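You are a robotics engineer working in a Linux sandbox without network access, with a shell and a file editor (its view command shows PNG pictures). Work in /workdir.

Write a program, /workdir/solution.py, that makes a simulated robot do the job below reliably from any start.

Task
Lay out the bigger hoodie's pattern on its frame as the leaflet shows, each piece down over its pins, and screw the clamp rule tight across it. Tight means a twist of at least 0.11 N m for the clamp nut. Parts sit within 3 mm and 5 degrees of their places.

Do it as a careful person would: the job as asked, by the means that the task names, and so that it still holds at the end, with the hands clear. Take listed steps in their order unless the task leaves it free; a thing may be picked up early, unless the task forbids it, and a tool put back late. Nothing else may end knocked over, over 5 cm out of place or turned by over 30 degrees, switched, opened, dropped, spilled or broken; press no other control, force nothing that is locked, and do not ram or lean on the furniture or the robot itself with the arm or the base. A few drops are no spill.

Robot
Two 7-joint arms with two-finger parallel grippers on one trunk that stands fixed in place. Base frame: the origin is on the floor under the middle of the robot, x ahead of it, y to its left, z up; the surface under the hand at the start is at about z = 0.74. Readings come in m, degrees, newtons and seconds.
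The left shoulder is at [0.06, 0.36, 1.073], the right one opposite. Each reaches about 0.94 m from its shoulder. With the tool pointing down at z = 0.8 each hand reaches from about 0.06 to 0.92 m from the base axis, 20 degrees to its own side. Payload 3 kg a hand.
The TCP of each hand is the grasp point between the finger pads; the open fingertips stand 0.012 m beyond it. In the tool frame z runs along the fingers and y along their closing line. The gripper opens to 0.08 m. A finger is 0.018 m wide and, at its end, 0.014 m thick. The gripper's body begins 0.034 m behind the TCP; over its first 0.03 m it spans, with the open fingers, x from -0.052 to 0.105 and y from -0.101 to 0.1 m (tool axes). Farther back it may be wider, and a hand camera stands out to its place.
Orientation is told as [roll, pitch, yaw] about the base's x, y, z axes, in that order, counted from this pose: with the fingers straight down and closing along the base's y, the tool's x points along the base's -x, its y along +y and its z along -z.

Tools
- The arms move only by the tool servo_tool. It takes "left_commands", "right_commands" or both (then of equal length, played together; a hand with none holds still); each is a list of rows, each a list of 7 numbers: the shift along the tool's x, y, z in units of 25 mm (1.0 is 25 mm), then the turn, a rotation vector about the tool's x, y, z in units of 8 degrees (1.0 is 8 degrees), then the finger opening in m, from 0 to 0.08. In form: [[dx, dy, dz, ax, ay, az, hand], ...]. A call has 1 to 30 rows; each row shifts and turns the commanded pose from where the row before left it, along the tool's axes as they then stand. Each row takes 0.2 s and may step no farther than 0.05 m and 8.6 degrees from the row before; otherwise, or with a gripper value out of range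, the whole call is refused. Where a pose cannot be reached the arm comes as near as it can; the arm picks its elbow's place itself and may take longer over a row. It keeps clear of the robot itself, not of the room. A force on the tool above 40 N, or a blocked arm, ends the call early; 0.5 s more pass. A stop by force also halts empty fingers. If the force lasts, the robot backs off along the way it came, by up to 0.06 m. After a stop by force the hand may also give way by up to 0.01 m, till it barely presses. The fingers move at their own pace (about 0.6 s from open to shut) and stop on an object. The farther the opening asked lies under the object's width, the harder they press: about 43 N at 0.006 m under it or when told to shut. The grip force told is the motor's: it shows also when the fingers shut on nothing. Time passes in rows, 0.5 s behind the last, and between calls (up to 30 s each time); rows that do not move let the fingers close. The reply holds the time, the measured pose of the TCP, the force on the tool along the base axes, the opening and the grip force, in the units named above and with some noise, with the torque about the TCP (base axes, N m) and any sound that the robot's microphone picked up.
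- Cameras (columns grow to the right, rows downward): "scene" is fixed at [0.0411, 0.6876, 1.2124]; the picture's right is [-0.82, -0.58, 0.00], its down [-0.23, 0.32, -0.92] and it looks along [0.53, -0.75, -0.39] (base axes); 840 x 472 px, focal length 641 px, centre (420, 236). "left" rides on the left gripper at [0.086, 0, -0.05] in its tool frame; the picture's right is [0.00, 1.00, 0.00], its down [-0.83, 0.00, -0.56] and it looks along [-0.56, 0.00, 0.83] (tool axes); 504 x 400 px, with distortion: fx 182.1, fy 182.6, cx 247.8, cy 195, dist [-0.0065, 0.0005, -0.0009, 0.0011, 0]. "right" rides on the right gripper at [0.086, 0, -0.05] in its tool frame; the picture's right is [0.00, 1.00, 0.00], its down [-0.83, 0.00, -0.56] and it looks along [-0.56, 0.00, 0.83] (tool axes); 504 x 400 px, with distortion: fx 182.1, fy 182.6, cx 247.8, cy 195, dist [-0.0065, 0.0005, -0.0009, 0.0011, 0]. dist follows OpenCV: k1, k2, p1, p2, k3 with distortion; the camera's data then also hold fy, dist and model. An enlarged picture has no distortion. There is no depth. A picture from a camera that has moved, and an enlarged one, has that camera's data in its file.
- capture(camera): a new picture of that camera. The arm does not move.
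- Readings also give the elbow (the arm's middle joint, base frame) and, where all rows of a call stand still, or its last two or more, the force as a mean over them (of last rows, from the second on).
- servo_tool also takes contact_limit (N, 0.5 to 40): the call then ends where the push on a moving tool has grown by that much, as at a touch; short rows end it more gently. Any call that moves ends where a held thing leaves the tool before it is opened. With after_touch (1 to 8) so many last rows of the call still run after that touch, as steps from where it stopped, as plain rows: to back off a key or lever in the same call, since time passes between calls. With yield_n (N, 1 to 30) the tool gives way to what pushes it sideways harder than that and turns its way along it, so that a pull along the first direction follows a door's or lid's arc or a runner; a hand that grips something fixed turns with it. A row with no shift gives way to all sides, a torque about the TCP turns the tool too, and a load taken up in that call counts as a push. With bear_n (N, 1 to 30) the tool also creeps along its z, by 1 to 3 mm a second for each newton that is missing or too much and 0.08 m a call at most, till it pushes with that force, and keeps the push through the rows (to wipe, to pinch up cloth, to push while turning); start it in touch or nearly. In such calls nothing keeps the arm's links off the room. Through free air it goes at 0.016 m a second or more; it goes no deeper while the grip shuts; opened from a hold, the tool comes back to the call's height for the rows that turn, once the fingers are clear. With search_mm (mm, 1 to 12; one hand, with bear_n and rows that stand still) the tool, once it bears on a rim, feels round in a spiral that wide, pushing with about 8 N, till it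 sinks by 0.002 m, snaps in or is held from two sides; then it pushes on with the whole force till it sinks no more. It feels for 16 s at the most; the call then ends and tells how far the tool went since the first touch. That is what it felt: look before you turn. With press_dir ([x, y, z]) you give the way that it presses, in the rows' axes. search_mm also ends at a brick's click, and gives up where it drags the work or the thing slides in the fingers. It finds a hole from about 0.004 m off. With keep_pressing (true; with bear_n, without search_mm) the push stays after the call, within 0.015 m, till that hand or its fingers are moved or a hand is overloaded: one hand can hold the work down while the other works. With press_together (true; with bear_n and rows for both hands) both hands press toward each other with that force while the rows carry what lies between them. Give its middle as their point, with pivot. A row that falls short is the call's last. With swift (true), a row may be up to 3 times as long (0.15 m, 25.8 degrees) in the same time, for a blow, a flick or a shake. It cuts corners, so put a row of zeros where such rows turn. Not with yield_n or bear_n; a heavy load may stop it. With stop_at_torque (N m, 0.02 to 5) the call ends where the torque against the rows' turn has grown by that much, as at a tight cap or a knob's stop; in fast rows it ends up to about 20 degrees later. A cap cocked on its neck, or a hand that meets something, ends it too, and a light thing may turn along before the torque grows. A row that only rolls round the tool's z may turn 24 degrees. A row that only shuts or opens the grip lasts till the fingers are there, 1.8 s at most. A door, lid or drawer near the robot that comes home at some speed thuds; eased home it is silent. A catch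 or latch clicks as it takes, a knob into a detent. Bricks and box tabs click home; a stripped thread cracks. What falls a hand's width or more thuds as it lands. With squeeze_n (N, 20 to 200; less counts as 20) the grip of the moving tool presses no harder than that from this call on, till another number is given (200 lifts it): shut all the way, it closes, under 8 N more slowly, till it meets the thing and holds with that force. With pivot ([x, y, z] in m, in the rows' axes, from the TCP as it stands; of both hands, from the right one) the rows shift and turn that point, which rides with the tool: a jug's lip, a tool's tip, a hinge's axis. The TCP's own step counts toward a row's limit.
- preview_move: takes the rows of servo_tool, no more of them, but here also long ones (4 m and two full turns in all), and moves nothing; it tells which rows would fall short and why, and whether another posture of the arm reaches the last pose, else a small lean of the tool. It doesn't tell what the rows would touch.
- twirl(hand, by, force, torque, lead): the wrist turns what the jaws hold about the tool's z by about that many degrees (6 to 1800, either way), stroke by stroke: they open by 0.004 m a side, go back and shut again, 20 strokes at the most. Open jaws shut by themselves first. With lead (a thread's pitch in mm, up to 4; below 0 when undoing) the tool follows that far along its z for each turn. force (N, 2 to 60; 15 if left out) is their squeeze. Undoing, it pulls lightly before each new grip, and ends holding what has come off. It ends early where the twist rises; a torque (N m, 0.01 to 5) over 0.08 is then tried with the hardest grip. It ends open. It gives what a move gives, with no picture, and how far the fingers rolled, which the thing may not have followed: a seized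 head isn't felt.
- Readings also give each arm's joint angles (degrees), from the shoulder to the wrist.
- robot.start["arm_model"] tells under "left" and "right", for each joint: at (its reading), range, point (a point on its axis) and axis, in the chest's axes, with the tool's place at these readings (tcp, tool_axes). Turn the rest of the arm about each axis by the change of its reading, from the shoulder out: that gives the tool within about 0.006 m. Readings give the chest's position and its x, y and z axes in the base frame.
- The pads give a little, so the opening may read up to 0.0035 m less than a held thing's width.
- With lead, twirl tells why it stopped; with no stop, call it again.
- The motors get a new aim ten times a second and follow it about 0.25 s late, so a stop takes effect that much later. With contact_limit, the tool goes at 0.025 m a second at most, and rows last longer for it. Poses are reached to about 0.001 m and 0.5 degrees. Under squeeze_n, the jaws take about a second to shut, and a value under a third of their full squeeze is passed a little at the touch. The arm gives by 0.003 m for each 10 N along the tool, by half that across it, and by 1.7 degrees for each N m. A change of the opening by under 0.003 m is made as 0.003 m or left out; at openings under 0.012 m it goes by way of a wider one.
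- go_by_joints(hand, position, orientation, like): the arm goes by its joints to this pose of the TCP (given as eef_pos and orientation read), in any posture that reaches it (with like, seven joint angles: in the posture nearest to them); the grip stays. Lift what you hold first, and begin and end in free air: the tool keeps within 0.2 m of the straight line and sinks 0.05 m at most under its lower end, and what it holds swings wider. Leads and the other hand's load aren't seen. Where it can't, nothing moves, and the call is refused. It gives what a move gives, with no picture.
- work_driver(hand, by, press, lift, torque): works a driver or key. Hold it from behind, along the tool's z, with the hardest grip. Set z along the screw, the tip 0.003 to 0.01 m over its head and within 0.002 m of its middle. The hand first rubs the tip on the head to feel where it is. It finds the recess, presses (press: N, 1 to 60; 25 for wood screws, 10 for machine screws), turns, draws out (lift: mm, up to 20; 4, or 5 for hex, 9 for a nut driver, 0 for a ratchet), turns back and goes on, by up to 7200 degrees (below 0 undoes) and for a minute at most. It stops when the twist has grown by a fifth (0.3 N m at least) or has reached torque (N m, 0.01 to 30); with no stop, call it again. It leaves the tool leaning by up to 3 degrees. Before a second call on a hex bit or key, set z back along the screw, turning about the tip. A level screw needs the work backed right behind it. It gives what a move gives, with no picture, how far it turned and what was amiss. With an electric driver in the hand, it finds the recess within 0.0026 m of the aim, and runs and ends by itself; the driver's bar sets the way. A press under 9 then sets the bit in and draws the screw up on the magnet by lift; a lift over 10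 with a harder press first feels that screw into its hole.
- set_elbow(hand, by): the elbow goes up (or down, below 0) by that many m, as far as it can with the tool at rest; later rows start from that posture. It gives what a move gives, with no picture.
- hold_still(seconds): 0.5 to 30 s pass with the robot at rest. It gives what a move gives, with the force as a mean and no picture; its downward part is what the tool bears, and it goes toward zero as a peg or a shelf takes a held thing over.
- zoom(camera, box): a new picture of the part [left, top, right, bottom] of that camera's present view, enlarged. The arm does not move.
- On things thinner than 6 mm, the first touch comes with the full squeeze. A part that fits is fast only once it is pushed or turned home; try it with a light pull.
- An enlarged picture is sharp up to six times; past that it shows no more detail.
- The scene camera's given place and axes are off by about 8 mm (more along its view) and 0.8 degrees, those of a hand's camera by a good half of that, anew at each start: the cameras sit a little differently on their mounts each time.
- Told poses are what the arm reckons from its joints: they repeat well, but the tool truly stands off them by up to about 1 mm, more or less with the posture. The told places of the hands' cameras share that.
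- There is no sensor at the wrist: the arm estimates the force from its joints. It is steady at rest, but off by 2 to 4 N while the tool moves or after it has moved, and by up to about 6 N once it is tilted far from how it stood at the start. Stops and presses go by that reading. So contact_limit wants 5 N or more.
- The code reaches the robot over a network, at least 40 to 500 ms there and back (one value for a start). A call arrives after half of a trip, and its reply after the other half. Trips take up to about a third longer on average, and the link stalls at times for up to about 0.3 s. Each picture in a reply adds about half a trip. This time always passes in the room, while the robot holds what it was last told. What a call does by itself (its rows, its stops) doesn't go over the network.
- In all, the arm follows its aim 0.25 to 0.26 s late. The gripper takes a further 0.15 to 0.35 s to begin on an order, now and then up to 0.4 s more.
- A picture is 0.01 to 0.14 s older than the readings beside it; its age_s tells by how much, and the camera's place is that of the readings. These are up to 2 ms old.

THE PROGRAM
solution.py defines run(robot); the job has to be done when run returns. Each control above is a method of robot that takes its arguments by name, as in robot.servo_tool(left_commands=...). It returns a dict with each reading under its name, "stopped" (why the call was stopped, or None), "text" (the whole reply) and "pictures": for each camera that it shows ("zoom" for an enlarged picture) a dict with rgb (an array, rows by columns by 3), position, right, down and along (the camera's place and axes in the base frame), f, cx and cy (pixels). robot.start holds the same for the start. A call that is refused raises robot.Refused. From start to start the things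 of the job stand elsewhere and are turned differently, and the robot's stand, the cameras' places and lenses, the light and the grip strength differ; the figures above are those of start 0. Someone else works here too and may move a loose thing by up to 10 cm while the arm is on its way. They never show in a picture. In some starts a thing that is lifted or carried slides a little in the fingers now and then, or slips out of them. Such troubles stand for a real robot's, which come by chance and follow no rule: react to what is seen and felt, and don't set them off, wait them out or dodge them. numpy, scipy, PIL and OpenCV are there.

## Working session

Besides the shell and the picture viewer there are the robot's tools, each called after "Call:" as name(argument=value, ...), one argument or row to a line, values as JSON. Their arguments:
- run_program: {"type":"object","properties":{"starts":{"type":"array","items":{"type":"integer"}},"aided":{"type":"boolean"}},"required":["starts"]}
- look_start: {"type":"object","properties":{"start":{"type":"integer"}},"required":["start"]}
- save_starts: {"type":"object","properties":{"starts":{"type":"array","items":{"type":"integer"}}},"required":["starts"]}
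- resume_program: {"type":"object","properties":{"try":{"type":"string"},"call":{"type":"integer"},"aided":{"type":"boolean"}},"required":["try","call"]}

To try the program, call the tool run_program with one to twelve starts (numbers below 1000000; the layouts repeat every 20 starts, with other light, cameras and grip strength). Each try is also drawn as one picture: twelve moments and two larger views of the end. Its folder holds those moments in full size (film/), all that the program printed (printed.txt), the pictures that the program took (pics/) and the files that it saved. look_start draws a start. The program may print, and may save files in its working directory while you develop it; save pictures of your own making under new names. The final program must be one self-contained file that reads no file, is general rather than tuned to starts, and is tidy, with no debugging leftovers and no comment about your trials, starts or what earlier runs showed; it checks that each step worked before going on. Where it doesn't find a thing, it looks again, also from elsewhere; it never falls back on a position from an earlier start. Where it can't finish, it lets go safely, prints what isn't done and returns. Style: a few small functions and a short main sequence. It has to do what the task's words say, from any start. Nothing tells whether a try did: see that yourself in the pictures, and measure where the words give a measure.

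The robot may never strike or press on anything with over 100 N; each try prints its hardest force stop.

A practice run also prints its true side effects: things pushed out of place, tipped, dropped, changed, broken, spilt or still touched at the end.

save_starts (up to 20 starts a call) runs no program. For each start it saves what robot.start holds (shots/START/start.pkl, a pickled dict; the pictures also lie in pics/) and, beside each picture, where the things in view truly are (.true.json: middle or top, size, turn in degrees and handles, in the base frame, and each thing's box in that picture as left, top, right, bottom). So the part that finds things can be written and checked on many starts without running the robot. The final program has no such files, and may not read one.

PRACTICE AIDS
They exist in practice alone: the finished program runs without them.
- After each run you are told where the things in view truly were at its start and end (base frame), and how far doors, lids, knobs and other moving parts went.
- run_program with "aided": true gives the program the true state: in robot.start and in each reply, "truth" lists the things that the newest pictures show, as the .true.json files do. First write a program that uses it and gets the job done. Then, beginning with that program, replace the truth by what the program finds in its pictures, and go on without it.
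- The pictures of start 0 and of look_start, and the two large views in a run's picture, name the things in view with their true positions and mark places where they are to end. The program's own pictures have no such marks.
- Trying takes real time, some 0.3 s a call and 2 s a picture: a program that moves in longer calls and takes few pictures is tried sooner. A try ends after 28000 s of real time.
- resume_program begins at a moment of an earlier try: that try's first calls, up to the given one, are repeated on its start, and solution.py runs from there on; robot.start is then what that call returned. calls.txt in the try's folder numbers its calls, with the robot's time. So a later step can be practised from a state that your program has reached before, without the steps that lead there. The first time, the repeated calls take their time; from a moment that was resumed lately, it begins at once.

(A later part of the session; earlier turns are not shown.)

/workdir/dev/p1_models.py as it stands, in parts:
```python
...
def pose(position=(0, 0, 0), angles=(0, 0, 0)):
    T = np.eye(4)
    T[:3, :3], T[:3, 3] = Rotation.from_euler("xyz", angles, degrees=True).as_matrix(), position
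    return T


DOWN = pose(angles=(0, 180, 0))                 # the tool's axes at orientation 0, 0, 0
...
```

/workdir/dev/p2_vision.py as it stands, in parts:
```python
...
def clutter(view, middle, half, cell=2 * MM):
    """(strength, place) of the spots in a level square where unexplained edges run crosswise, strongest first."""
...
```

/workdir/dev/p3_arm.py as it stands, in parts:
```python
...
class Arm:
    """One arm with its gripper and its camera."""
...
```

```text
False k0.052 [-126.  267.] side panel s0.39 q0.52 tilt7 front piece [-64.4  -3.8  -0.8] 0 0.9
False k0.050 [-166.  277.] side panel s0.40 q0.52 tilt7 front piece [-64.4  -3.8  -0.8] 0 0.9
False k0.044 [-128.  297.] side panel s0.40 q0.52 tilt7 front piece [-64.4  -3.8  -0.8] 0 0.8
False k0.039 [-124.  343.] side panel s0.39 q0.52 tilt7 front piece [-64.4  -3.8  -0.8] 0 0.8
False k0.035 [-228.  321.] side panel s0.35 q0.52 tilt7 front piece [-64.4  -3.8  -0.8] 0 0.9
False k0.031 [-70. 345.] centre strip s0.29 q0.24 tilt3 front piece [10.  53.9 -5.2] 0 1.0
False k0.044 [-228.  453.] side panel s0.30 q0.21 tilt9 front piece [-115.1  135.7   -6.7] 0 1.2
False k0.040 [-230.  553.] side panel s0.33 q0.24 tilt11 front piece [-115.6  278.1   -8.7] 0 1.1
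False k0.101 [-74. 161.] centre strip s0.30 q0.85 tilt0 hood gusset [-23.7 -70.9  -5.7] 0 1.1
False k0.098 [-24. 161.] front s0.32 q0.30 tilt6 hood gusset [ 42.5 -61.2  -4.1] 0 0.9
False k0.095 [ 26. 161.] front s0.27 q0.54 tilt2 yoke piece [ -0.1 -12.5   0.4] 0 0.9
False k0.081 [-76. 201.] front s0.33 q0.51 tilt3 hood gusset [10.5 11.  -6.2] 0 0.7
False k0.070 [-76. 253.] front s0.37 q0.51 tilt3 hood gusset [10.5 11.  -6.2] 0 0.6
False k0.059 [ 22. 247.] front s0.28 q0.50 tilt4 yoke piece [ -0.1 -10.6  -0.4] 0 0.7
False k0.049 [ 30. 199.] front s0.27 q0.50 tilt4 yoke piece [ -0.1 -10.6  -0.4] 0 0.7
False k0.043 [-32. 199.] side panel s0.28 q0.30 tilt7 hood gusset [ 43.6 -43.3  -4.3] 0 0.7
False k0.062 [-24. 339.] side panel s0.32 q0.42 tilt7 sleeve piece [-18.1  33.7  -4.4] 0 0.6
False k0.058 [-24. 283.] side panel s0.37 q0.42 tilt7 sleeve piece [-18.1  33.7  -4.4] 0 0.7
False k0.053 [-76. 343.] side panel s0.30 q0.22 tilt0 front piece [38.5 54.1 -6.6] 0 0.6
False k0.052 [ 26. 341.] side panel s0.31 q0.39 tilt6 sleeve piece [-16.9  33.8  -4.2] 0 0.6
False k0.042 [ 76. 301.] sleeve s0.25 q0.36 tilt17 sleeve piece [-2.8 29.  -9.7] 0 0.6
False k0.036 [ 78. 343.] side panel s0.31 q0.30 tilt5 sleeve piece [ 2.9 33.5 -5.1] 0 0.7
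False k0.040 [ 70. 547.] clamp nut s0.13 q0.48 tilt4 cuff piece [-81.4 157.7  -0.2] 106 0.7
False k0.036 [ 74. 471.] hood half s0.17 q0.56 tilt10 cuff piece [-71.8 100.9   4.4] 106 0.7
False k0.068 [ 72. 197.] front s0.30 q0.49 tilt2 hood half [-34.7 -21.5  -4.2] 0 0.5
False k0.067 [126. 251.] front s0.25 q0.56 tilt6 hood half [-13.    0.5   0.4] 0 0.5
False k0.053 [228. 253.] front s0.18 q0.49 tilt5 hood half [86.4 50.1 -4.1] 0 0.5
False k0.052 [176. 251.] front s0.22 q0.55 tilt3 hood half [66.3 28.5 -7.5] 0 0.6
False k0.050 [120. 203.] side panel s0.27 q0.34 tilt2 hood half [ -9.8 -76.9  -3.6] 0 0.5
False k0.217 [152. 383.] hood half s0.32 q0.36 tilt5 cuff piece [  3.7 -11.4   3.4] 106 0.6
False k0.077 [ 76. 301.] front s0.26 q0.49 tilt6 cuff piece [-32.7 -56.    5. ] 106 0.6
False k0.073 [124. 301.] front s0.26 q0.41 tilt3 cuff piece [-25.5 -56.1   2.9] 106 0.5
False k0.063 [ 74. 343.] front s0.30 q0.33 tilt7 cuff piece [-6.8 -7.2  4.8] 106 0.5
False k0.055 [178. 301.] front s0.32 q0.49 tilt6 cuff piece [-32.7 -56.    5.1] 106 0.5
False k0.051 [228. 343.] side panel s0.27 q0.31 tilt12 cuff piece [ 12.1 -20.2   2.2] 106 0.8
False k0.050 [230. 303.] front s0.24 q0.41 tilt2 cuff piece [ 25.6 -55.9   3.1] 106 0.8
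False k0.081 [102. 451.] yoke s0.17 q0.36 tilt9 cuff piece [-65.5  95.6   4.2] 106 0.6
False k0.055 [ 74. 471.] yoke s0.17 q0.36 tilt3 cuff piece [-65.9  94.1   2.7] 106 0.9
False k0.054 [ 72. 547.] clamp nut s0.16 q0.28 tilt1 cuff piece [-77.6 157.2  -1.3] 106 0.8
False k0.099 [-182.    3.] sleeve s0.27 q0.44 tilt2 hem band [-31.5  59.4  -5.7] 0 0.6
False k0.090 [-136.  -47.] side panel s0.33 q0.30 tilt2 hem band [ 43.3 -43.2  -7.9] 0 0.6
False k0.075 [-182. -125.] side panel s0.32 q0.36 tilt6 sleeve piece [-74.1  41.7  -1.9] 0 0.6
False k0.058 [-230. -103.] side panel s0.29 q0.24 tilt2 hem band [-89.6 -39.1  -5.3] 0 0.6
False k0.047 [-118.  -95.] side panel s0.34 q0.30 tilt2 hem band [ 43.3 -43.2  -7.9] 0 0.6
False k0.038 [-230.  -31.] sleeve s0.25 q0.23 tilt8 hem band [-69.7 -16.1  -7.4] 0 0.7
False k0.130 [-106. -149.] front s0.34 q0.31 tilt1 hem band [ 57.7 -42.7  -9.5] 0 0.4
False k0.128 [ -72. -273.] side panel s0.48 q0.57 tilt6 centre strip [ 1.6  1.4 -4.8] 0 0.4
False k0.083 [-120. -223.] side panel s0.48 q0.58 tilt6 centre strip [ 1.4  1.3 -3.2] 0 0.5
False k0.076 [-182. -125.] side panel s0.32 q0.35 tilt3 sleeve piece [-73.9  40.5  -4.2] 0 0.4
False k0.061 [-178. -197.] side panel s0.38 q0.33 tilt7 centre strip [ 2.9 20.9 -0.4] 0 0.5
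False k0.263 [-134. -273.] side panel s0.47 q0.59 tilt7 centre strip [ 1.4  1.5 -3. ] 0 0.5
False k0.127 [-176. -349.] front s0.35 q0.47 tilt0 centre strip [-27.6 -13.4  -3.6] 0 0.4
False k0.121 [ -72. -271.] cuff s0.35 q0.48 tilt10 centre strip [21.3  2.4 -9. ] 0 0.3
False k0.065 [-104. -349.] front s0.37 q0.47 tilt1 centre strip [-27.5 -13.4  -4.2] 0 0.3
False k0.048 [-158. -395.] hood half s0.22 q0.36 tilt11 side panel [ 11.2 -26.8  -7.9] 0 0.4
False k0.054 [-108. -401.] neck insert s0.20 q0.32 tilt6 side panel [ 50.4 -27.5  -7.2] 0 0.4
False k0.139 [ -78. -279.] cuff s0.35 q0.52 tilt12 centre strip [ 14.9   2.7 -11.3] 0 0.2
False k0.114 [ -76. -159.] neck insert s0.20 q0.28 tilt5 sleeve piece [ 0.7 75.4 -8.5] 0 0.2
False k0.102 [ -24. -157.] cuff s0.17 q0.32 tilt6 hood half [23.4 81.3 -6.1] 0 0.2
False k0.089 [   6. -143.] neck insert s0.18 q0.33 tilt7 front piece [-34.7  78.9  -7.5] 0 0.2
False k0.075 [  76. -159.] neck insert s0.21 q0.35 tilt5 front piece [34.1 81.  -7. ] 0 0.3
False k0.052 [ -56. -199.] cuff s0.14 q0.42 tilt11 hood half [-1.6 -2.1 -7. ] 0 0.2
False k0.041 [   2. -199.] neck insert s0.18 q0.28 tilt5 hood half [-0.2  1.3 -6.9] 0 0.2
False k0.142 [ -78. -277.] cuff s0.35 q0.51 tilt12 centre strip [ 14.7   2.9 -11.9] 0 0.1
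False k0.077 [ -76. -343.] yoke s0.24 q0.27 tilt2 centre strip [ 23.8 -30.4  -6.4] 0 0.1
False k0.068 [  30. -343.] yoke s0.18 q0.22 tilt9 neck insert [ 24.6 -40.1  -5.5] 0 0.1
False k0.065 [ -26. -341.] yoke s0.20 q0.15 tilt5 cuff piece [-32.9 -67.2  -7. ] 0 0.1
False k0.046 [  -6. -301.] cuff s0.11 q0.40 tilt5 neck insert [-12.6  -4.4  -9. ] 0 0.1
False k0.110 [  78. -159.] yoke s0.22 q0.33 tilt7 front piece [31.7 81.1 -5.7] 0 0.1
False k0.091 [  78. -249.] yoke s0.25 q0.39 tilt13 yoke piece [-1.5  9.2  0.1] 0 0.1
False k0.065 [ 126. -245.] cuff s0.17 q0.22 tilt8 yoke piece [15.5 28.5 -5.4] 0 0.1
False k0.065 [ 180. -241.] cuff s0.12 q0.27 tilt2 yoke piece [68.6 61.8 -4.9] 0 0.1
False k0.051 [ 230. -245.] cuff s0.09 q0.24 tilt1 yoke piece [156.2  62.1  -7.6] 0 0.1
False k0.041 [ 126. -199.] cuff s0.11 q0.28 tilt2 front piece [ 77.8 -11.8  -6.7] 0 0.1
False k0.088 [  80. -341.] cuff s0.19 q0.20 tilt2 yoke piece [  5.  -40.5  -7. ] 0 0.0
False k0.076 [ 126. -343.] cuff s0.18 q0.19 tilt6 yoke piece [ 50.4 -59.9  -5.7] 0 0.0
False k0.062 [ 176. -343.] cuff s0.20 q0.16 tilt3 yoke piece [ 90.6 -60.9  -6.9] 0 0.0
False k0.058 [ 128. -299.] cuff s0.12 q0.26 tilt8 yoke piece [ 19.2 -18.6  -7.3] 0 0.0
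False k0.057 [ 230. -341.] cuff s0.19 q0.18 tilt7 yoke piece [115.2 -60.   -6.4] 0 0.0
False k0.046 [ 178. -299.] cuff s0.09 q0.14 tilt4 yoke piece [ 98.6 -17.4  -7.5] 0 0.0
False k0.040 [ 228. -303.] cuff s0.13 q0.18 tilt4 yoke piece [147.8 -32.3  -6.8] 0 0.0
True k0.119 [-228.  -17.] cuff s0.46 q0.56 tilt93 hem band [-73.4  72.1  -6.2] 0 1.0
True k0.090 [-106.  -17.] cuff s0.44 q0.89 tilt108 hem band [25.  23.1 -9.2] 0 0.9
missing [] 69.30229544639587
008_start12 ((60.0, -1.0), (692.0, 510.0), 90.0) [ 71. 433.] [373. 679.]
False k0.157 [-144.    6.] side panel s0.41 q0.49 tilt20 hem band [ 3.5 22.6 -6.4] 0 1.2
False k0.091 [-228.  -14.] centre strip s0.32 q0.23 tilt18 hem band [-87.8  95.2  -5.9] 0 1.1
False k0.057 [-122.   98.] front s0.32 q0.31 tilt1 hood gusset [  44.3 -123.1   -6.3] 0 1.0
False k0.049 [-122.   46.] front s0.32 q0.31 tilt1 hood gusset [  44.3 -123.1   -6.3] 0 1.1
False k0.036 [-162.   98.] side panel s0.31 q0.32 tilt4 hood gusset [  29.9 -121.3   -5.2] 0 1.1
False k0.280 [-204.  232.] side panel s0.36 q0.44 tilt6 front piece [-64.4 -24.1  -5.5] 0 1.0
False k0.122 [-108.  150.] front s0.33 q0.30 tilt3 hood gusset [  43.7 -121.1   -4.3] 0 0.9
False k0.070 [-184.  156.] front s0.32 q0.45 tilt6 hood gusset [-67.  -26.9  -1.8] 0 0.8
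False k0.059 [-74. 158.] cuff s0.30 q0.32 tilt4 hood gusset [ 35.2 -90.8  -5.4] 0 0.8
False k0.041 [-126.  200.] centre strip s0.31 q0.43 tilt6 front piece [-65.1 -27.8   3.9] 0 0.8
False k0.034 [-76. 250.] centre strip s0.19 q0.46 tilt4 sleeve piece [-31.5  -1.8  -6.5] 0 0.8
False k0.031 [-74. 200.] front s0.27 q0.30 tilt7 yoke piece [-65.8 -83.4  -6.4] 0 0.8
False k0.021 [-228.  176.] sleeve s0.30 q0.28 tilt16 hood gusset [-81.7 -36.6  -5.6] 0 0.8
False k0.092 [-190.  346.] side panel s0.36 q0.47 tilt9 front piece [-64.1  -3.9  -3. ] 0 0.9
False k0.056 [-132.  296.] centre strip s0.38 q0.47 tilt5 front piece [-65.   -5.1   7.5] 0 0.8
False k0.047 [-178.  300.] side panel s0.37 q0.47 tilt9 front piece [-64.1  -3.9  -3. ] 0 0.8
False k0.037 [-122.  344.] centre strip s0.36 q0.47 tilt5 front piece [-65.   -5.1   7.5] 0 0.8
False k0.029 [-72. 344.] front s0.28 q0.24 tilt5 cuff piece [-35.  -48.9   5.6] 0 0.8
False k0.021 [-228.  302.] centre strip s0.35 q0.36 tilt4 hood gusset [-72.   -4.4  -7.8] 0 1.0
False k0.108 [-26. 160.] sleeve s0.24 q0.30 tilt2 hood half [-27.4 -89.3  -5.2] 0 1.0
False k0.104 [-76. 160.] front s0.23 q0.51 tilt3 yoke piece [-49.5 -10.5  -0.2] 0 0.9
False k0.079 [ 26. 160.] sleeve s0.30 q0.33 tilt10 hood half [-14.6 -88.6  -7.3] 0 0.9
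False k0.063 [-76. 198.] front s0.24 q0.51 tilt3 yoke piece [-49.5 -10.5  -0.2] 0 0.9
False k0.063 [-76. 248.] front s0.24 q0.51 tilt3 yoke piece [-49.6 -10.5  -0.3] 0 1.0
False k0.058 [ 20. 246.] front s0.25 q0.48 tilt4 yoke piece [ -0.5 -10.4   0.1] 0 0.7
False k0.054 [-78. 276.] centre strip s0.36 q0.33 tilt8 sleeve piece [-13.4  32.8   3.8] 0 0.8
False k0.034 [-32. 196.] front s0.25 q0.49 tilt6 yoke piece [-50.   -9.5   4.1] 0 0.6
False k0.063 [-76. 340.] side panel s0.30 q0.32 tilt10 sleeve piece [-22.7  34.1  -2.9] 0 0.7
False k0.058 [-24. 342.] centre strip s0.30 q0.30 tilt7 side panel [-60.8   4.5  -4.9] 10 0.8
False k0.057 [-80. 274.] front s0.28 q0.33 tilt10 sleeve piece [-32.3  18.5  -5.6] 0 0.9
False k0.053 [-24. 282.] side panel s0.36 q0.31 tilt7 sleeve piece [11.8 33.1 -0.6] 0 0.8
False k0.053 [-44. 300.] centre strip s0.36 q0.32 tilt11 sleeve piece [-14.2  33.3   2.9] 0 0.8
False k0.049 [ 26. 340.] front s0.28 q0.33 tilt5 side panel [-28.8  19.6  -7.2] 10 0.8
False k0.044 [ 28. 270.] sleeve s0.28 q0.37 tilt5 side panel [-32.9 -22.1  -6.8] 10 0.8
False k0.057 [-34. 418.] centre strip s0.28 q0.26 tilt1 front piece [47.2 54.2 -5.9] 0 0.7
False k0.039 [ 70. 546.] cuff s0.14 q0.45 tilt2 cuff piece [110.8 113.1   4.8] 0 0.7
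False k0.032 [ 74. 470.] hood half s0.17 q0.46 tilt10 side panel [-28.5 127.2  -4.7] 10 0.7
False k0.065 [126. 248.] front s0.26 q0.42 tilt5 side panel [ 57.6 -79.7  -4.6] 10 0.8
False k0.059 [120. 200.] front s0.23 q0.32 tilt10 hood half [15.9 45.8 -9.1] 0 0.7
False k0.058 [ 72. 196.] front s0.25 q0.37 tilt3 hood half [ 13.  -22.   -2.1] 0 0.7
False k0.044 [178. 248.] front s0.26 q0.42 tilt5 side panel [ 57.6 -79.7  -4.6] 10 0.7
False k0.037 [228. 250.] front s0.24 q0.47 tilt1 side panel [105.1 -79.7   0.4] 10 0.7
False k0.074 [ 98. 354.] front s0.29 q0.42 tilt8 side panel [ 35.5 -30.3  -7.4] 10 0.7
False k0.072 [120. 298.] front s0.30 q0.39 tilt1 side panel [ 64.5 -29.2  -6.9] 10 0.7
False k0.053 [178. 300.] front s0.32 q0.48 tilt4 side panel [109.4 -29.1  -6.8] 10 0.7
False k0.045 [176. 342.] front s0.28 q0.42 tilt8 side panel [ 35.6 -30.3  -7.6] 10 0.7
False k0.041 [228. 300.] front s0.31 q0.48 tilt4 side panel [109.4 -29.1  -6.8] 10 0.7
False k0.035 [228. 342.] front s0.27 q0.36 tilt0 side panel [114.1 -29.1  -7.8] 10 0.9
False k0.073 [106. 448.] neck insert s0.16 q0.28 tilt2 side panel [-11.9 121.   -7.9] 10 0.7
False k0.052 [ 72. 546.] cuff s0.17 q0.27 tilt4 cuff piece [111.8 115.2   3.8] 0 0.9
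False k0.049 [ 74. 470.] neck insert s0.16 q0.28 tilt2 side panel [-11.9 121.   -7.9] 10 0.9
False k0.129 [-182.    2.] sleeve s0.28 q0.35 tilt1 hem band [-33.5  40.7  -3.6] 0 0.7
False k0.100 [-106.   20.] side panel s0.31 q0.35 tilt6 hem band [40.5 45.2 -5. ] 0 0.7
False k0.085 [-134.  -50.] front s0.33 q0.31 tilt3 hem band [ 55.9 -42.9 -10. ] 0 0.7
False k0.065 [-184. -126.] side panel s0.34 q0.41 tilt5 sleeve piece [-75.1  50.2  -3. ] 0 0.7
False k0.059 [-120.  -98.] centre strip s0.34 q0.40 tilt6 sleeve piece [-76.7  57.  -10.7] 0 0.7
False k0.031 [-230. -122.] sleeve s0.32 q0.28 tilt15 sleeve piece [-102.1   41.1   -7.9] 0 0.6
False k0.154 [-110. -150.] front s0.32 q0.32 tilt2 hem band [ 56.3 -42.4 -10.7] 0 0.4
False k0.087 [ -76. -160.] front s0.32 q0.32 tilt2 hem band [ 56.3 -42.4 -10.7] 0 0.4
False k0.073 [-174. -200.] side panel s0.35 q0.43 tilt6 sleeve piece [-75.1  -4.5  -1.3] 0 0.6
False k0.073 [-172. -250.] front s0.33 q0.41 tilt3 centre strip [-52.2 -27.9   6. ] 0 0.4
False k0.054 [-184. -126.] side panel s0.34 q0.39 tilt4 sleeve piece [-75.2  60.4  -2.9] 0 0.4
< truncated lines 166-228 >
...4.] side panel s0.22 q0.83 tilt4 hood gusset [10.1 14.5 -5.5] 0 1.0
False k0.049 [ 30. 200.] centre strip s0.29 q0.46 tilt4 hood half [18.9 13.6 -6.2] 0 1.2
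False k0.044 [-34. 200.] front s0.24 q0.27 tilt3 hood gusset [ 66.5 -77.2 -11. ] 0 0.9
False k0.214 [-52. 416.] clamp nut s0.72 q0.78 tilt0 sleeve piece [-60.9 112.5 -10. ] 0 1.3
False k0.072 [-22. 282.] side panel s0.35 q0.39 tilt6 sleeve piece [ 0.5 35.  -3.8] 0 0.9
False k0.071 [-24. 342.] side panel s0.30 q0.40 tilt6 sleeve piece [-8.6 35.1 -3.8] 0 1.0
False k0.069 [ 26. 342.] side panel s0.29 q0.38 tilt7 sleeve piece [ 1.9 35.1 -4. ] 0 0.9
False k0.067 [-74. 342.] centre strip s0.29 q0.38 tilt6 sleeve piece [-7.  34.6  1.2] 0 0.7
False k0.066 [ 66. 296.] side panel s0.34 q0.39 tilt8 sleeve piece [-0.7 35.  -4.2] 0 0.7
False k0.055 [ 70. 344.] side panel s0.29 q0.38 tilt7 sleeve piece [ 1.9 35.1 -4. ] 0 0.7
False k0.053 [-62. 302.] centre strip s0.35 q0.38 tilt6 sleeve piece [-7.  34.6  1.2] 0 0.9
False k0.063 [-54. 404.] centre strip s0.29 q0.25 tilt2 sleeve piece [-28.2  54.9  -4.7] 0 0.9
False k0.052 [ 72. 546.] cuff s0.15 q0.53 tilt8 cuff piece [-14.6 145.5   4.1] 0 0.7
False k0.039 [ 74. 470.] hood half s0.17 q0.40 tilt11 cuff piece [-4.4 84.5  2.9] 0 0.8
False k0.098 [ 78. 250.] front s0.22 q0.37 tilt2 hood half [-8.2  0.1 -7.1] 0 0.7
False k0.062 [120. 250.] front s0.21 q0.37 tilt2 hood half [-8.2  0.1 -7.1] 0 0.7
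False k0.058 [120. 204.] front s0.21 q0.37 tilt2 hood half [-8.2  0.1 -7.1] 0 0.7
False k0.056 [176. 246.] front s0.18 q0.22 tilt4 hood half [22.8 50.1 -3.7] 0 0.7
False k0.047 [226. 252.] front s0.17 q0.27 tilt1 hood half [88.  51.7 -0.9] 0 0.7
False k0.075 [ 74. 342.] front s0.25 q0.31 tilt2 cuff piece [-12.7 -18.2   2.7] 0 0.6
False k0.073 [124. 298.] side panel s0.31 q0.35 tilt9 cuff piece [-22.  -52.6   4.6] 0 0.6
False k0.064 [124. 342.] front s0.25 q0.35 tilt2 cuff piece [  6.6 -66.9   2.5] 0 0.6
False k0.049 [176. 344.] side panel s0.28 q0.22 tilt15 cuff piece [ 21.3 -34.    4.4] 0 0.7
False k0.048 [176. 298.] front s0.30 q0.34 tilt4 cuff piece [  6.2 -66.7   3.5] 0 0.6
False k0.041 [226. 302.] front s0.27 q0.35 tilt3 cuff piece [131.9 -67.3   0.1] 0 0.6
False k0.037 [228. 344.] side panel s0.26 q0.24 tilt7 cuff piece [142.8 -33.8   5.1] 0 0.6
False k0.085 [106. 448.] cuff s0.18 q0.36 tilt11 cuff piece [18.1 61.8  1.5] 0 0.8
False k0.062 [ 72. 548.] cuff s0.17 q0.40 tilt4 cuff piece [-15.3 145.3   4.3] 0 0.7
False k0.110 [-182.   -0.] centre strip s0.44 q0.49 tilt1 hem band [21.7 18.4 -7.4] 0 0.7
False k0.103 [-140.  -54.] centre strip s0.39 q0.47 tilt1 hem band [ 21.5 -31.1  -7.2] 0 0.8
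False k0.083 [-104.   20.] centre strip s0.35 q0.48 tilt1 hem band [21.5  1.1 -6.5] 0 0.8
False k0.045 [-124.  -98.] centre strip s0.37 q0.47 tilt1 hem band [ 21.5 -31.1  -7.2] 0 0.8
False k0.039 [-230. -100.] sleeve s0.31 q0.26 tilt5 hem band [-58.6  -3.5  -6.8] 0 0.7
False k0.128 [-108. -150.] cuff s0.29 q0.32 tilt4 sleeve piece [ 7.8 74.8 -5.8] 0 0.4
False k0.071 [-184. -146.] front s0.32 q0.44 tilt7 hem band [-16.8 -41.6   3.6] 0 0.6
False k0.048 [-230. -196.] neck insert s0.24 q0.31 tilt13 sleeve piece [-135.9   39.9   -7.8] 0 0.5
False k0.046 [-230. -244.] side panel s0.29 q0.40 tilt6 side panel [-44.1  52.9   2.8] 11 0.4
False k0.045 [ -72. -160.] front s0.34 q0.31 tilt2 hem band [ 59.9 -39.5  -5.2] 0 0.5
False k0.044 [-158. -232.] front s0.32 q0.39 tilt4 centre strip [-28.8  12.1  -0.4] 0 0.4
False k0.043 [-176. -200.] side panel s0.33 q0.34 tilt2 centre strip [-65.3  38.5   2.7] 0 0.6
False k0.116 [-166. -350.] front s0.29 q0.35 tilt3 side panel [-57.9  49.7   0.7] 11 0.4
False k0.112 [-190. -346.] front s0.30 q0.35 tilt3 side panel [-57.9  49.7   0.7] 11 0.3
False k0.104 [-114. -356.] yoke s0.21 q0.42 tilt6 side panel [ 15.5 -12.4  -4.4] 11 0.4
False k0.074 [-136. -286.] hood half s0.21 q0.31 tilt5 centre strip [11.2  8.7 -5. ] 0 0.4
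False k0.056 [-166. -284.] hood half s0.26 q0.31 tilt7 side panel [-34.1  30.3  -7.1] 11 0.4
False k0.109 [   4. -146.] neck insert s0.19 q0.37 tilt10 front piece [-36.6  78.   -7.4] 0 0.2
False k0.097 [ -76. -160.] cuff s0.21 q0.31 tilt16 sleeve piece [15.1 70.1 -6.3] 0 0.2
False k0.092 [ -24. -160.] neck insert s0.19 q0.39 tilt9 hood half [24.7 87.7 -7. ] 0 0.2
False k0.067 [ -78. -244.] neck insert s0.22 q0.38 tilt10 cuff piece [-3.2  9.1 -5.1] 0 0.2
False k0.038 [  74. -156.] neck insert s0.20 q0.36 tilt6 front piece [31.8 79.1 -4.8] 0 0.2
False k0.037 [ -56. -202.] neck insert s0.22 q0.24 tilt12 sleeve piece [ 8.8  0.4 -1.6] 0 0.2
False k0.027 [   2. -202.] cuff s0.12 q0.31 tilt9 front piece [-28.3 -13.8  -5.2] 0 0.2
False k0.271 [ -36. -308.] cuff s0.60 q0.89 tilt1 cuff piece [-0.3  0.2  0.2] 0 0.2
False k0.252 [  26. -306.] neck insert s0.66 q0.89 tilt1 neck insert [-1.5  0.3  5.3] 0 0.2
False k0.200 [  -0. -414.] clamp nut s0.63 q0.84 tilt4 neck insert [ -26.6 -113.6   -9. ] 0 0.1
False k0.070 [ -78. -288.] yoke s0.25 q0.31 tilt6 centre strip [21.9  9.9 -5.5] 0 0.1
False k0.064 [ -76. -344.] yoke s0.25 q0.14 tilt7 centre strip [ 26.7 -31.6  -5.6] 0 0.1
False k0.053 [ -26. -342.] yoke s0.17 q0.17 tilt3 side panel [ 75.3 -16.7  -5.6] 11 0.1
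False k0.046 [  28. -344.] yoke s0.20 q0.29 tilt5 yoke piece [-22.   -2.   -3.6] 0 0.1
False k0.034 [  -2. -404.] yoke s0.17 q0.13 tilt1 cuff piece [ 30.3 -74.2  -5.4] 0 0.1
False k0.101 [  76. -160.] yoke s0.23 q0.30 tilt6 front piece [27.3 77.6 -5.1] 0 0.1
False k0.078 [  76. -250.] yoke s0.23 q0.27 tilt15 yoke piece [-7.5 24.3 -8.1] 0 0.1
False k0.050 [ 112. -244.] yoke s0.22 q0.18 tilt10 yoke piece [11.5 34.3 -4.4] 0 0.1
False k0.049 [ 176. -232.] yoke s0.09 q0.22 tilt13 front piece [ 82.4 -17.   -2.9] 0 0.1
False k0.034 [ 124. -200.] yoke s0.16 q0.17 tilt4 front piece [29.2 -6.  -7.1] 0 0.1
False k0.033 [ 228. -248.] yoke s0.09 q0.23 tilt6 yoke piece [100.8  72.3  -4. ] 0 0.1
missing [] 65.04873824119568
008_start13 ((61.79057312011719, -0.57421875), (512.7637329101562, 696.9560546875), 0.20536033809185028) [ 71. 435.] [359. 679.]
False k0.213 [-177.    9.] clamp rule s0.47 q0.88 tilt1 hem band [-33.2  61.3  -6.8] 0 1.5
False k0.165 [-141.    5.] centre strip s0.46 q0.46 tilt13 hem band [ 3.4 27.1 -7.5] 0 1.1
False k0.067 [-121.   95.] hem band s0.40 q0.41 tilt7 hood gusset [-76.8 -16.    2.4] 0 1.1
False k0.058 [-121.   45.] front s0.32 q0.27 tilt2 hood gusset [ 21.2 -83.3  -6.3] 0 1.1
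False k0.034 [-161.   95.] centre strip s0.31 q0.37 tilt3 hood gusset [-75.5 -16.2   0.4] 0 1.0
False k0.127 [-107.  149.] centre strip s0.31 q0.32 tilt11 hood gusset [  5.7 -84.4  -5. ] 0 1.0
False k0.070 [-181.  155.] side panel s0.36 q0.47 tilt5 hood gusset [-74.7  11.7  -5.1] 0 1.0
False k0.052 [-177.  197.] side panel s0.37 q0.44 tilt5 front piece [-64.6 -41.6  -6. ] 0 1.1
False k0.051 [-127.  267.] centre strip s0.36 q0.47 tilt3 front piece [-65.6  -6.9   5.6] 0 0.9
False k0.051 [-181.  247.] side panel s0.38 q0.47 tilt4 front piece [-64.7  -4.5  -7.3] 0 0.8
False k0.045 [-227.  225.] centre strip s0.33 q0.48 tilt3 front piece [-65.6  -7.    5.9] 0 0.8
False k0.043 [-119.  205.] centre strip s0.34 q0.43 tilt3 hood gusset [-75.9  13.6   3.2] 0 0.8
False k0.033 [-73. 199.] centre strip s0.29 q0.34 tilt5 hood gusset [ 47.9 -47.2  -8. ] 0 0.8
False k0.030 [-229.  175.] centre strip s0.30 q0.46 tilt10 front piece [-64.8 -59.8 -10.2] 0 0.8
False k0.030 [-73. 251.] centre strip s0.19 q0.55 tilt1 yoke piece [-11.9  13.2  -6.1] 0 0.8
False k0.101 [-189.  345.] side panel s0.35 q0.49 tilt5 front piece [-64.7  -4.8  -6.4] 0 0.8
False k0.065 [-123.  343.] centre strip s0.35 q0.45 tilt3 front piece [-65.5  -6.3   4.7] 0 1.1
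False k0.065 [-129.  311.] centre strip s0.37 q0.45 tilt3 front piece [-65.5  -6.3   4.7] 0 0.8
False k0.061 [-175.  299.] centre strip s0.37 q0.45 tilt3 front piece [-65.5  -6.3   4.7] 0 0.8
False k0.035 [-229.  301.] centre strip s0.31 q0.47 tilt4 front piece [-65.5 -54.5   5.4] 0 1.0
False k0.048 [-111.  431.] centre strip s0.18 q0.26 tilt4 front piece [54.1 52.5 -6.8] 0 0.8
False k0.043 [-227.  551.] front s0.25 q0.21 tilt5 side panel [-142.8   57.3    2.8] 0 0.8
False k0.105 [-75. 159.] front s0.26 q0.51 tilt3 yoke piece [-50.1 -11.8   0.7] 0 0.9
False k0.096 [-25. 159.] front s0.27 q0.49 tilt3 yoke piece [-50.1 -11.8   0.5] 0 0.9
False k0.090 [ 27. 159.] front s0.24 q0.48 tilt2 yoke piece [ -0.  -15.4  -8.7] 0 0.9
False k0.075 [-79. 197.] front s0.26 q0.51 tilt3 yoke piece [-50.1 -11.8   0.7] 0 1.1
False k0.059 [-25. 281.] side panel s0.33 q0.40 tilt9 sleeve piece [11.2 32.3 -0.9] 0 0.8
False k0.055 [-75. 249.] front s0.26 q0.50 tilt3 yoke piece [-50.  -11.8   0.8] 0 0.8
False k0.054 [ 21. 245.] front s0.26 q0.48 tilt4 yoke piece [ -0.9 -11.7   0.2] 0 0.9
False k0.050 [ 31. 199.] neck insert s0.29 q0.41 tilt6 hood half [-7.7 -1.9 -7.8] 0 0.7
False k0.037 [-33. 197.] front s0.28 q0.49 tilt3 yoke piece [-50.1 -11.8   0.6] 0 0.9
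False k0.071 [-25. 339.] side panel s0.30 q0.37 tilt9 sleeve piece [18.1 52.6 -5.5] 0 0.7
False k0.069 [-75. 339.] sleeve s0.25 q0.26 tilt0 sleeve piece [-11.8  61.2  -6.2] 0 0.7
False k0.060 [-79. 271.] front s0.27 q0.33 tilt6 sleeve piece [-33.2  17.6  -6.1] 0 0.7
False k0.057 [-23. 279.] side panel s0.35 q0.37 tilt1 sleeve piece [-1.6 31.6 -3.1] 0 0.8
False k0.051 [-63. 301.] side panel s0.34 q0.37 tilt7 sleeve piece [-8.3 32.1 -0.3] 0 0.7
False k0.041 [ 77. 301.] front s0.23 q0.35 tilt2 sleeve piece [68.  18.9 -8.2] 0 0.8
False k0.048 [ 71. 547.] front s0.15 q0.48 tilt6 side panel [196.2  70.4   2.8] 0 0.8
False k0.069 [ 73. 195.] front s0.24 q0.43 tilt1 hood half [ 14.9 -24.6  -7.3] 0 0.7
False k0.065 [121. 201.] front s0.23 q0.49 tilt5 hood half [ -7.4 -51.   -8. ] 0 0.7
False k0.063 [125. 249.] front s0.23 q0.30 tilt2 cuff piece [-21.  -31.4  -3.3] 0 0.7
False k0.054 [177. 249.] front s0.21 q0.37 tilt1 cuff piece [-48.2 -34.1  -0.3] 0 0.7
False k0.051 [229. 251.] centre strip s0.22 q0.25 tilt13 cuff piece [  4.6 -27.3  -5.9] 0 0.7
False k0.074 [ 77. 299.] front s0.35 q0.43 tilt2 cuff piece [-45.9  14.9  -7.4] 0 0.7
False k0.074 [ 73. 343.] front s0.32 q0.40 tilt3 cuff piece [-46.   15.   -6.9] 0 0.6
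False k0.068 [127. 343.] front s0.27 q0.40 tilt3 cuff piece [-46.   15.   -6.9] 0 0.7
False k0.062 [125. 301.] front s0.30 q0.41 tilt3 cuff piece [-46.   15.   -6.9] 0 0.6
False k0.045 [173. 343.] front s0.27 q0.40 tilt3 cuff piece [-46.   15.   -6.9] 0 0.7
False k0.043 [227. 299.] front s0.27 q0.42 tilt2 cuff piece [ 2.5 14.9 -8.4] 0 0.7
False k0.040 [229. 343.] centre strip s0.28 q0.21 tilt12 cuff piece [64.9 48.3 -6.3] 0 0.7
False k0.099 [105. 449.] sleeve s0.17 q0.30 tilt10 side panel [189.3  53.6   8. ] 0 0.7
False k0.060 [ 71. 547.] cuff s0.17 q0.31 tilt5 side panel [183.7  97.7   3.1] 0 0.9
False k0.057 [ 75. 469.] hood half s0.17 q0.34 tilt6 cuff piece [-80.3 169.   -6.6] 0 0.8
False k0.112 [-181.    1.] centre strip s0.30 q0.43 tilt24 hem band [ 31.  112.2  -7.4] 0 0.9
False k0.097 [-103.   21.] side panel s0.31 q0.32 tilt1 hem band [41.9 31.3 -5. ] 0 0.7
False k0.088 [-135.  -49.] side panel s0.34 q0.31 tilt0 hem band [ 42.3 -44.9  -6.2] 0 0.8
False k0.066 [-181. -127.] centre strip s0.41 q0.45 tilt3 sleeve piece [-74.7  10.4   6.3] 0 0.7
False k0.053 [-119.  -95.] centre strip s0.37 q0.42 tilt2 sleeve piece [-75.1  32.9   4.7] 0 0.7
False k0.029 [-227. -127.] side panel s0.36 q0.47 tilt5 sleeve piece [-73.8  20.3  -4.6] 0 0.8
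False k0.127 [-107. -149.] front s0.35 q0.28 tilt14 hem band [ 59.3 -45.9  -5.6] 0 0.4
False k0.074 [ -73. -159.] side panel s0.34 q0.30 tilt2 hem band [ 42.4 -47.4  -6.8] 0 0.4
False k0.070 [-173. -199.] side panel s0.39 q0.48 tilt6 sleeve piece [-73.8  12.4  -5.4] 0 0.4
False k0.068 [-181. -127.] side panel s0.38 q0.44 tilt5 sleeve piece [-73.9  37.6  -4.7] 0 0.4
False k0.067 [-173. -249.] side panel s0.41 q0.47 tilt5 centre strip [-63.8 -31.1  -5. ] 0 0.4
False k0.036 [-227. -203.] side panel s0.36 q0.45 tilt5 sleeve piece [-73.9  -3.2  -4.3] 0 0.5
False k0.033 [-225. -251.] side panel s0.37 q0.49 tilt6 centre strip [-63.8 -30.7  -4.6] 0 0.5
False k0.026 [-227. -127.] side panel s0.32 q0.44 tilt6 sleeve piece [-73.6  22.1  -5.6] 0 0.4
False k0.104 [-187. -345.] front s0.31 q0.46 tilt9 centre strip [-29.8 -11.4  -0.2] 0 0.3
False k0.102 [-161. -353.] front s0.31 q0.35 tilt1 centre strip [-50.6 -26.3   4.2] 0 0.3
False k0.086 [-127. -291.] front s0.34 q0.44 tilt5 centre strip [-27.8  13.9  -0.4] 0 0.4
False k0.069 [-167. -285.] front s0.35 q0.44 tilt5 centre strip [-27.8  13.9  -0.4] 0 0.4
False k0.060 [-121. -331.] front s0.31 q0.42 tilt4 centre strip [-50.5 -29.4   8.6] 0 0.3
False k0.048 [ -75. -295.] front s0.27 q0.49 tilt7 centre strip [-7.9 14.3  2.1] 0 0.4
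False k0.101 [  27. -159.] clamp nut s0.14 q0.26 tilt8 front piece [-49.   69.9  -9.9] 0 0.2
False k0.093 [ -75. -159.] yoke s0.25 q0.34 tilt7 hood half [-17.8  51.2  -4.2] 0 0.2
False k0.089 [ -23. -159.] cuff s0.21 q0.33 tilt10 hood half [12.2 53.4 -5.6] 0 0.2
False k0.084 [ -77. -241.] yoke s0.22 q0.34 tilt14 centre strip [29.   6.5 -2.9] 0 0.2
False k0.072 [  77. -251.] neck insert s0.32 q0.54 tilt11 neck insert [ 8.2  6.6 -5.4] 0 0.2
False k0.066 [  79. -159.] yoke s0.22 q0.38 tilt4 front piece [29.6 79.7 -7.1] 0 0.3
False k0.056 [ -55. -201.] clamp nut s0.12 q0.34 tilt3 sleeve piece [ 35.2   8.2 -12.5] 0 0.2
False k0.041 [   3. -199.] clamp nut s0.09 q0.39 tilt1 hood half [ 10.3  32.1 -10.3] 0 0.2
False k0.036 [ -21. -191.] neck insert s0.22 q0.34 tilt12 hood half [-3.5  4.2 -6.1] 0 0.2
False k0.275 [ -33. -359.] clamp nut s0.47 q0.61 tilt1 cuff piece [  0.8 -58.1  -7.1] 0 0.2
False k0.093 [ -79. -295.] yoke s0.24 q0.33 tilt2 cuff piece [-14.7 -28.9  -8. ] 0 0.1
False k0.070 [  37. -345.] clamp nut s0.12 q0.24 tilt0 neck insert [  9.  -30.  -11.2] 0 0.1
False k0.095 [  79. -251.] yoke s0.28 q0.39 tilt8 yoke piece [ 0.   5.2 -1.9] 0 0.1
False k0.083 [  77. -159.] yoke s0.23 q0.29 tilt4 front piece [29.  79.2 -6.1] 0 0.1
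False k0.079 [ 125. -247.] clamp nut s0.11 q0.27 tilt4 front piece [ 53.3 -25.2 -12.8] 0 0.1
False k0.064 [ 229. -247.] yoke s0.15 q0.33 tilt5 yoke piece [109.   71.8  -5. ] 0 0.1
False k0.060 [ 179. -247.] yoke s0.17 q0.28 tilt5 yoke piece [58.9 21.7 -6.4] 0 0.1
False k0.045 [ 125. -199.] yoke s0.16 q0.36 tilt12 front piece [ 80.6 -18.5   0.7] 0 0.1
False k0.085 [  79. -343.] clamp nut s0.15 q0.09 tilt5 yoke piece [  8.5 -37.8  -9.2] 0 0.0
False k0.081 [ 127. -343.] clamp nut s0.10 q0.14 tilt3 yoke piece [ 42.2 -38.2 -10.1] 0 0.1
False k0.073 [ 129. -299.] clamp nut s0.09 q0.20 tilt6 yoke piece [ 20.5   5.3 -10.8] 0 0.0
False k0.062 [ 179. -299.] clamp nut s0.08 q0.22 tilt1 yoke piece [ 99.2  -4.4 -10.5] 0 0.0
False k0.056 [ 177. -343.] clamp nut s0.08 q0.13 tilt1 yoke piece [ 82.8 -61.8 -10.7] 0 0.0
False k0.055 [ 229. -297.] clamp nut s0.07 q0.22 tilt3 yoke piece [151.4 -11.1 -10.6] 0 0.0
False k0.052 [ 231. -343.] clamp nut s0.09 q0.13 tilt1 yoke piece [151.2 -38.1 -10.2] 0 0.0
True k0.108 [-181.    3.] clamp nut s0.71 q0.98 tilt90 hem band [-46.   58.2  -0.9] 0 0.5
missing [] 70.6591248512268
```

```bash
cd /workdir
cat > dev/x_prev.py <<'EOF'

def run(robot):
    arm = Arm(robot, 'left')
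    for goal in [pose((0.5,0.2,0.85),(0,0,-60)), pose((0.5,0.2,0.85),(0,0,109)), pose((0.9,0.3,0.8),(0,40,0))]:
        rows = arm.rows([goal @ DOWN], 0.1)
        r = robot.preview_move(left_commands=rows)
        print(len(rows), {k: v for k, v in r.items() if not k.startswith(('left_', 'right_', 'chest'))})
    print(robot.start['arm_model']['left'])
EOF
cat dev/p1_models.py dev/p2_vision.py dev/p3_arm.py dev/x_prev.py > solution.py
```

```text
(no output)
```

Call:
run_program(
  starts=[0],
)

```text
start 0: the program ran to its end; ended at 0 s after 3 calls; force stops 0; side effects: none; picture: runs/009_start0/film.png
truly, at the start (base frame, m): front piece middle [0.5, 0.265, 0.76], turned -86.0 degrees; front piece middle [0.68, -0.255, 0.76], turned -93.0 degrees; yoke piece middle [0.71, -0.34, 0.76], turned -78.0 degrees; yoke piece middle [0.62, 0.175, 0.76], turned -98.0 degrees; side panel middle [0.51, 0.195, 0.76], turned -93.0 degrees; side panel middle [0.464, -0.39, 0.76], turned 142.0 degrees; sleeve piece middle [0.51, -0.255, 0.76], turned -87.0 degrees; sleeve piece middle [0.63, 0.265, 0.76], turned -94.0 degrees; cuff piece middle [0.581, 0.367, 0.751], turned -159.0 degrees; cuff piece middle [0.585, -0.34, 0.76], turned -104.0 degrees; hood half middle [0.705, 0.185, 0.76], turned -75.0 degrees; hood half middle [0.595, -0.265, 0.76], turned -110.0 degrees; centre strip middle [0.5, -0.312, 0.76], turned -90.0 degrees; neck insert middle [0.647, -0.34, 0.76], turned -65.0 degrees; hood gusset middle [0.51, 0.15, 0.76], turned -85.0 degrees; hem band middle [0.476, -0.102, 0.76], turned -90.0 degrees
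truly, at the end (base frame, m): front piece middle [0.5, 0.265, 0.76], turned -86.0 degrees; front piece middle [0.68, -0.255, 0.76], turned -93.0 degrees; yoke piece middle [0.71, -0.34, 0.76], turned -78.0 degrees; yoke piece middle [0.62, 0.175, 0.76], turned -98.0 degrees; side panel middle [0.51, 0.195, 0.76], turned -93.0 degrees; side panel middle [0.464, -0.39, 0.76], turned 142.0 degrees; sleeve piece middle [0.51, -0.255, 0.76], turned -87.0 degrees; sleeve piece middle [0.63, 0.265, 0.76], turned -94.0 degrees; cuff piece middle [0.581, 0.367, 0.751], turned -159.0 degrees; cuff piece middle [0.585, -0.34, 0.76], turned -104.0 degrees; hood half middle [0.705, 0.185, 0.76], turned -75.0 degrees; hood half middle [0.595, -0.265, 0.76], turned -110.0 degrees; centre strip middle [0.5, -0.312, 0.76], turned -90.0 degrees; neck insert middle [0.647, -0.34, 0.76], turned -65.0 degrees; hood gusset middle [0.51, 0.15, 0.76], turned -85.0 degrees; hem band middle [0.476, -0.102, 0.76], turned -90.0 degrees
8 {'stopped': None, 'text': 'every row is in reach', 'every row is in reach': '', 'pictures': {}}
15 {'stopped': None, 'text': 'every row is in reach', 'every row is in reach': '', 'pictures': {}}
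6 {'stopped': None, 'text': 'left hand would fall short: row 4, 5, 6 (row 4: the arm is stretched; short by 0.006 m and 1.0 degrees; no clear posture reaches the last pose from here)', 'left hand would fall short': 'row 4, 5, 6 (row 4: the arm is stretched; short by 0.006 m and 1.0 degrees; no clear posture reaches the last pose from here)', 'pictures': {}}
{'at': [7.23, -14.23, 5.66, 138.02, 1.63, 56.34, 11.75], 'range': [[-164.0, 164.0], [-99.0, 99.0], [-164.0, 164.0], [6.0, 174.0], [-164.0, 164.0], [-33.0, 179.0], [-209.0, 119.0]], 'point': [[0.06, 0.36, 0.0], [0.06, 0.36, 0.0], [-0.0171, 0.3698, 0.3063], [0.0609, 0.3517, 0.3265], [0.4175, 0.2748, 0.1811], [0.4175, 0.2748, 0.1811], [0.5033, 0.257, 0.0738]], 'axis': [[0.0, 0.0, -1.0], [0.1258, 0.9921, 0.0], [0.2439, -0.0309, -0.9693], [0.22, 0.9752, 0.0242], [-0.813, 0.1696, 0.557], [0.2045, 0.9789, 0.0006], [0.0031, -0.0012, 1.0]], 'slides': [False, False, False, False, False, False, False], 'tcp': [0.503, 0.2571, -0.0262], 'tool_axes': [[-1.0, 0.0009, 0.0031], [0.0009, 1.0, 0.0012], [-0.0031, 0.0012, -1.0]]}
```

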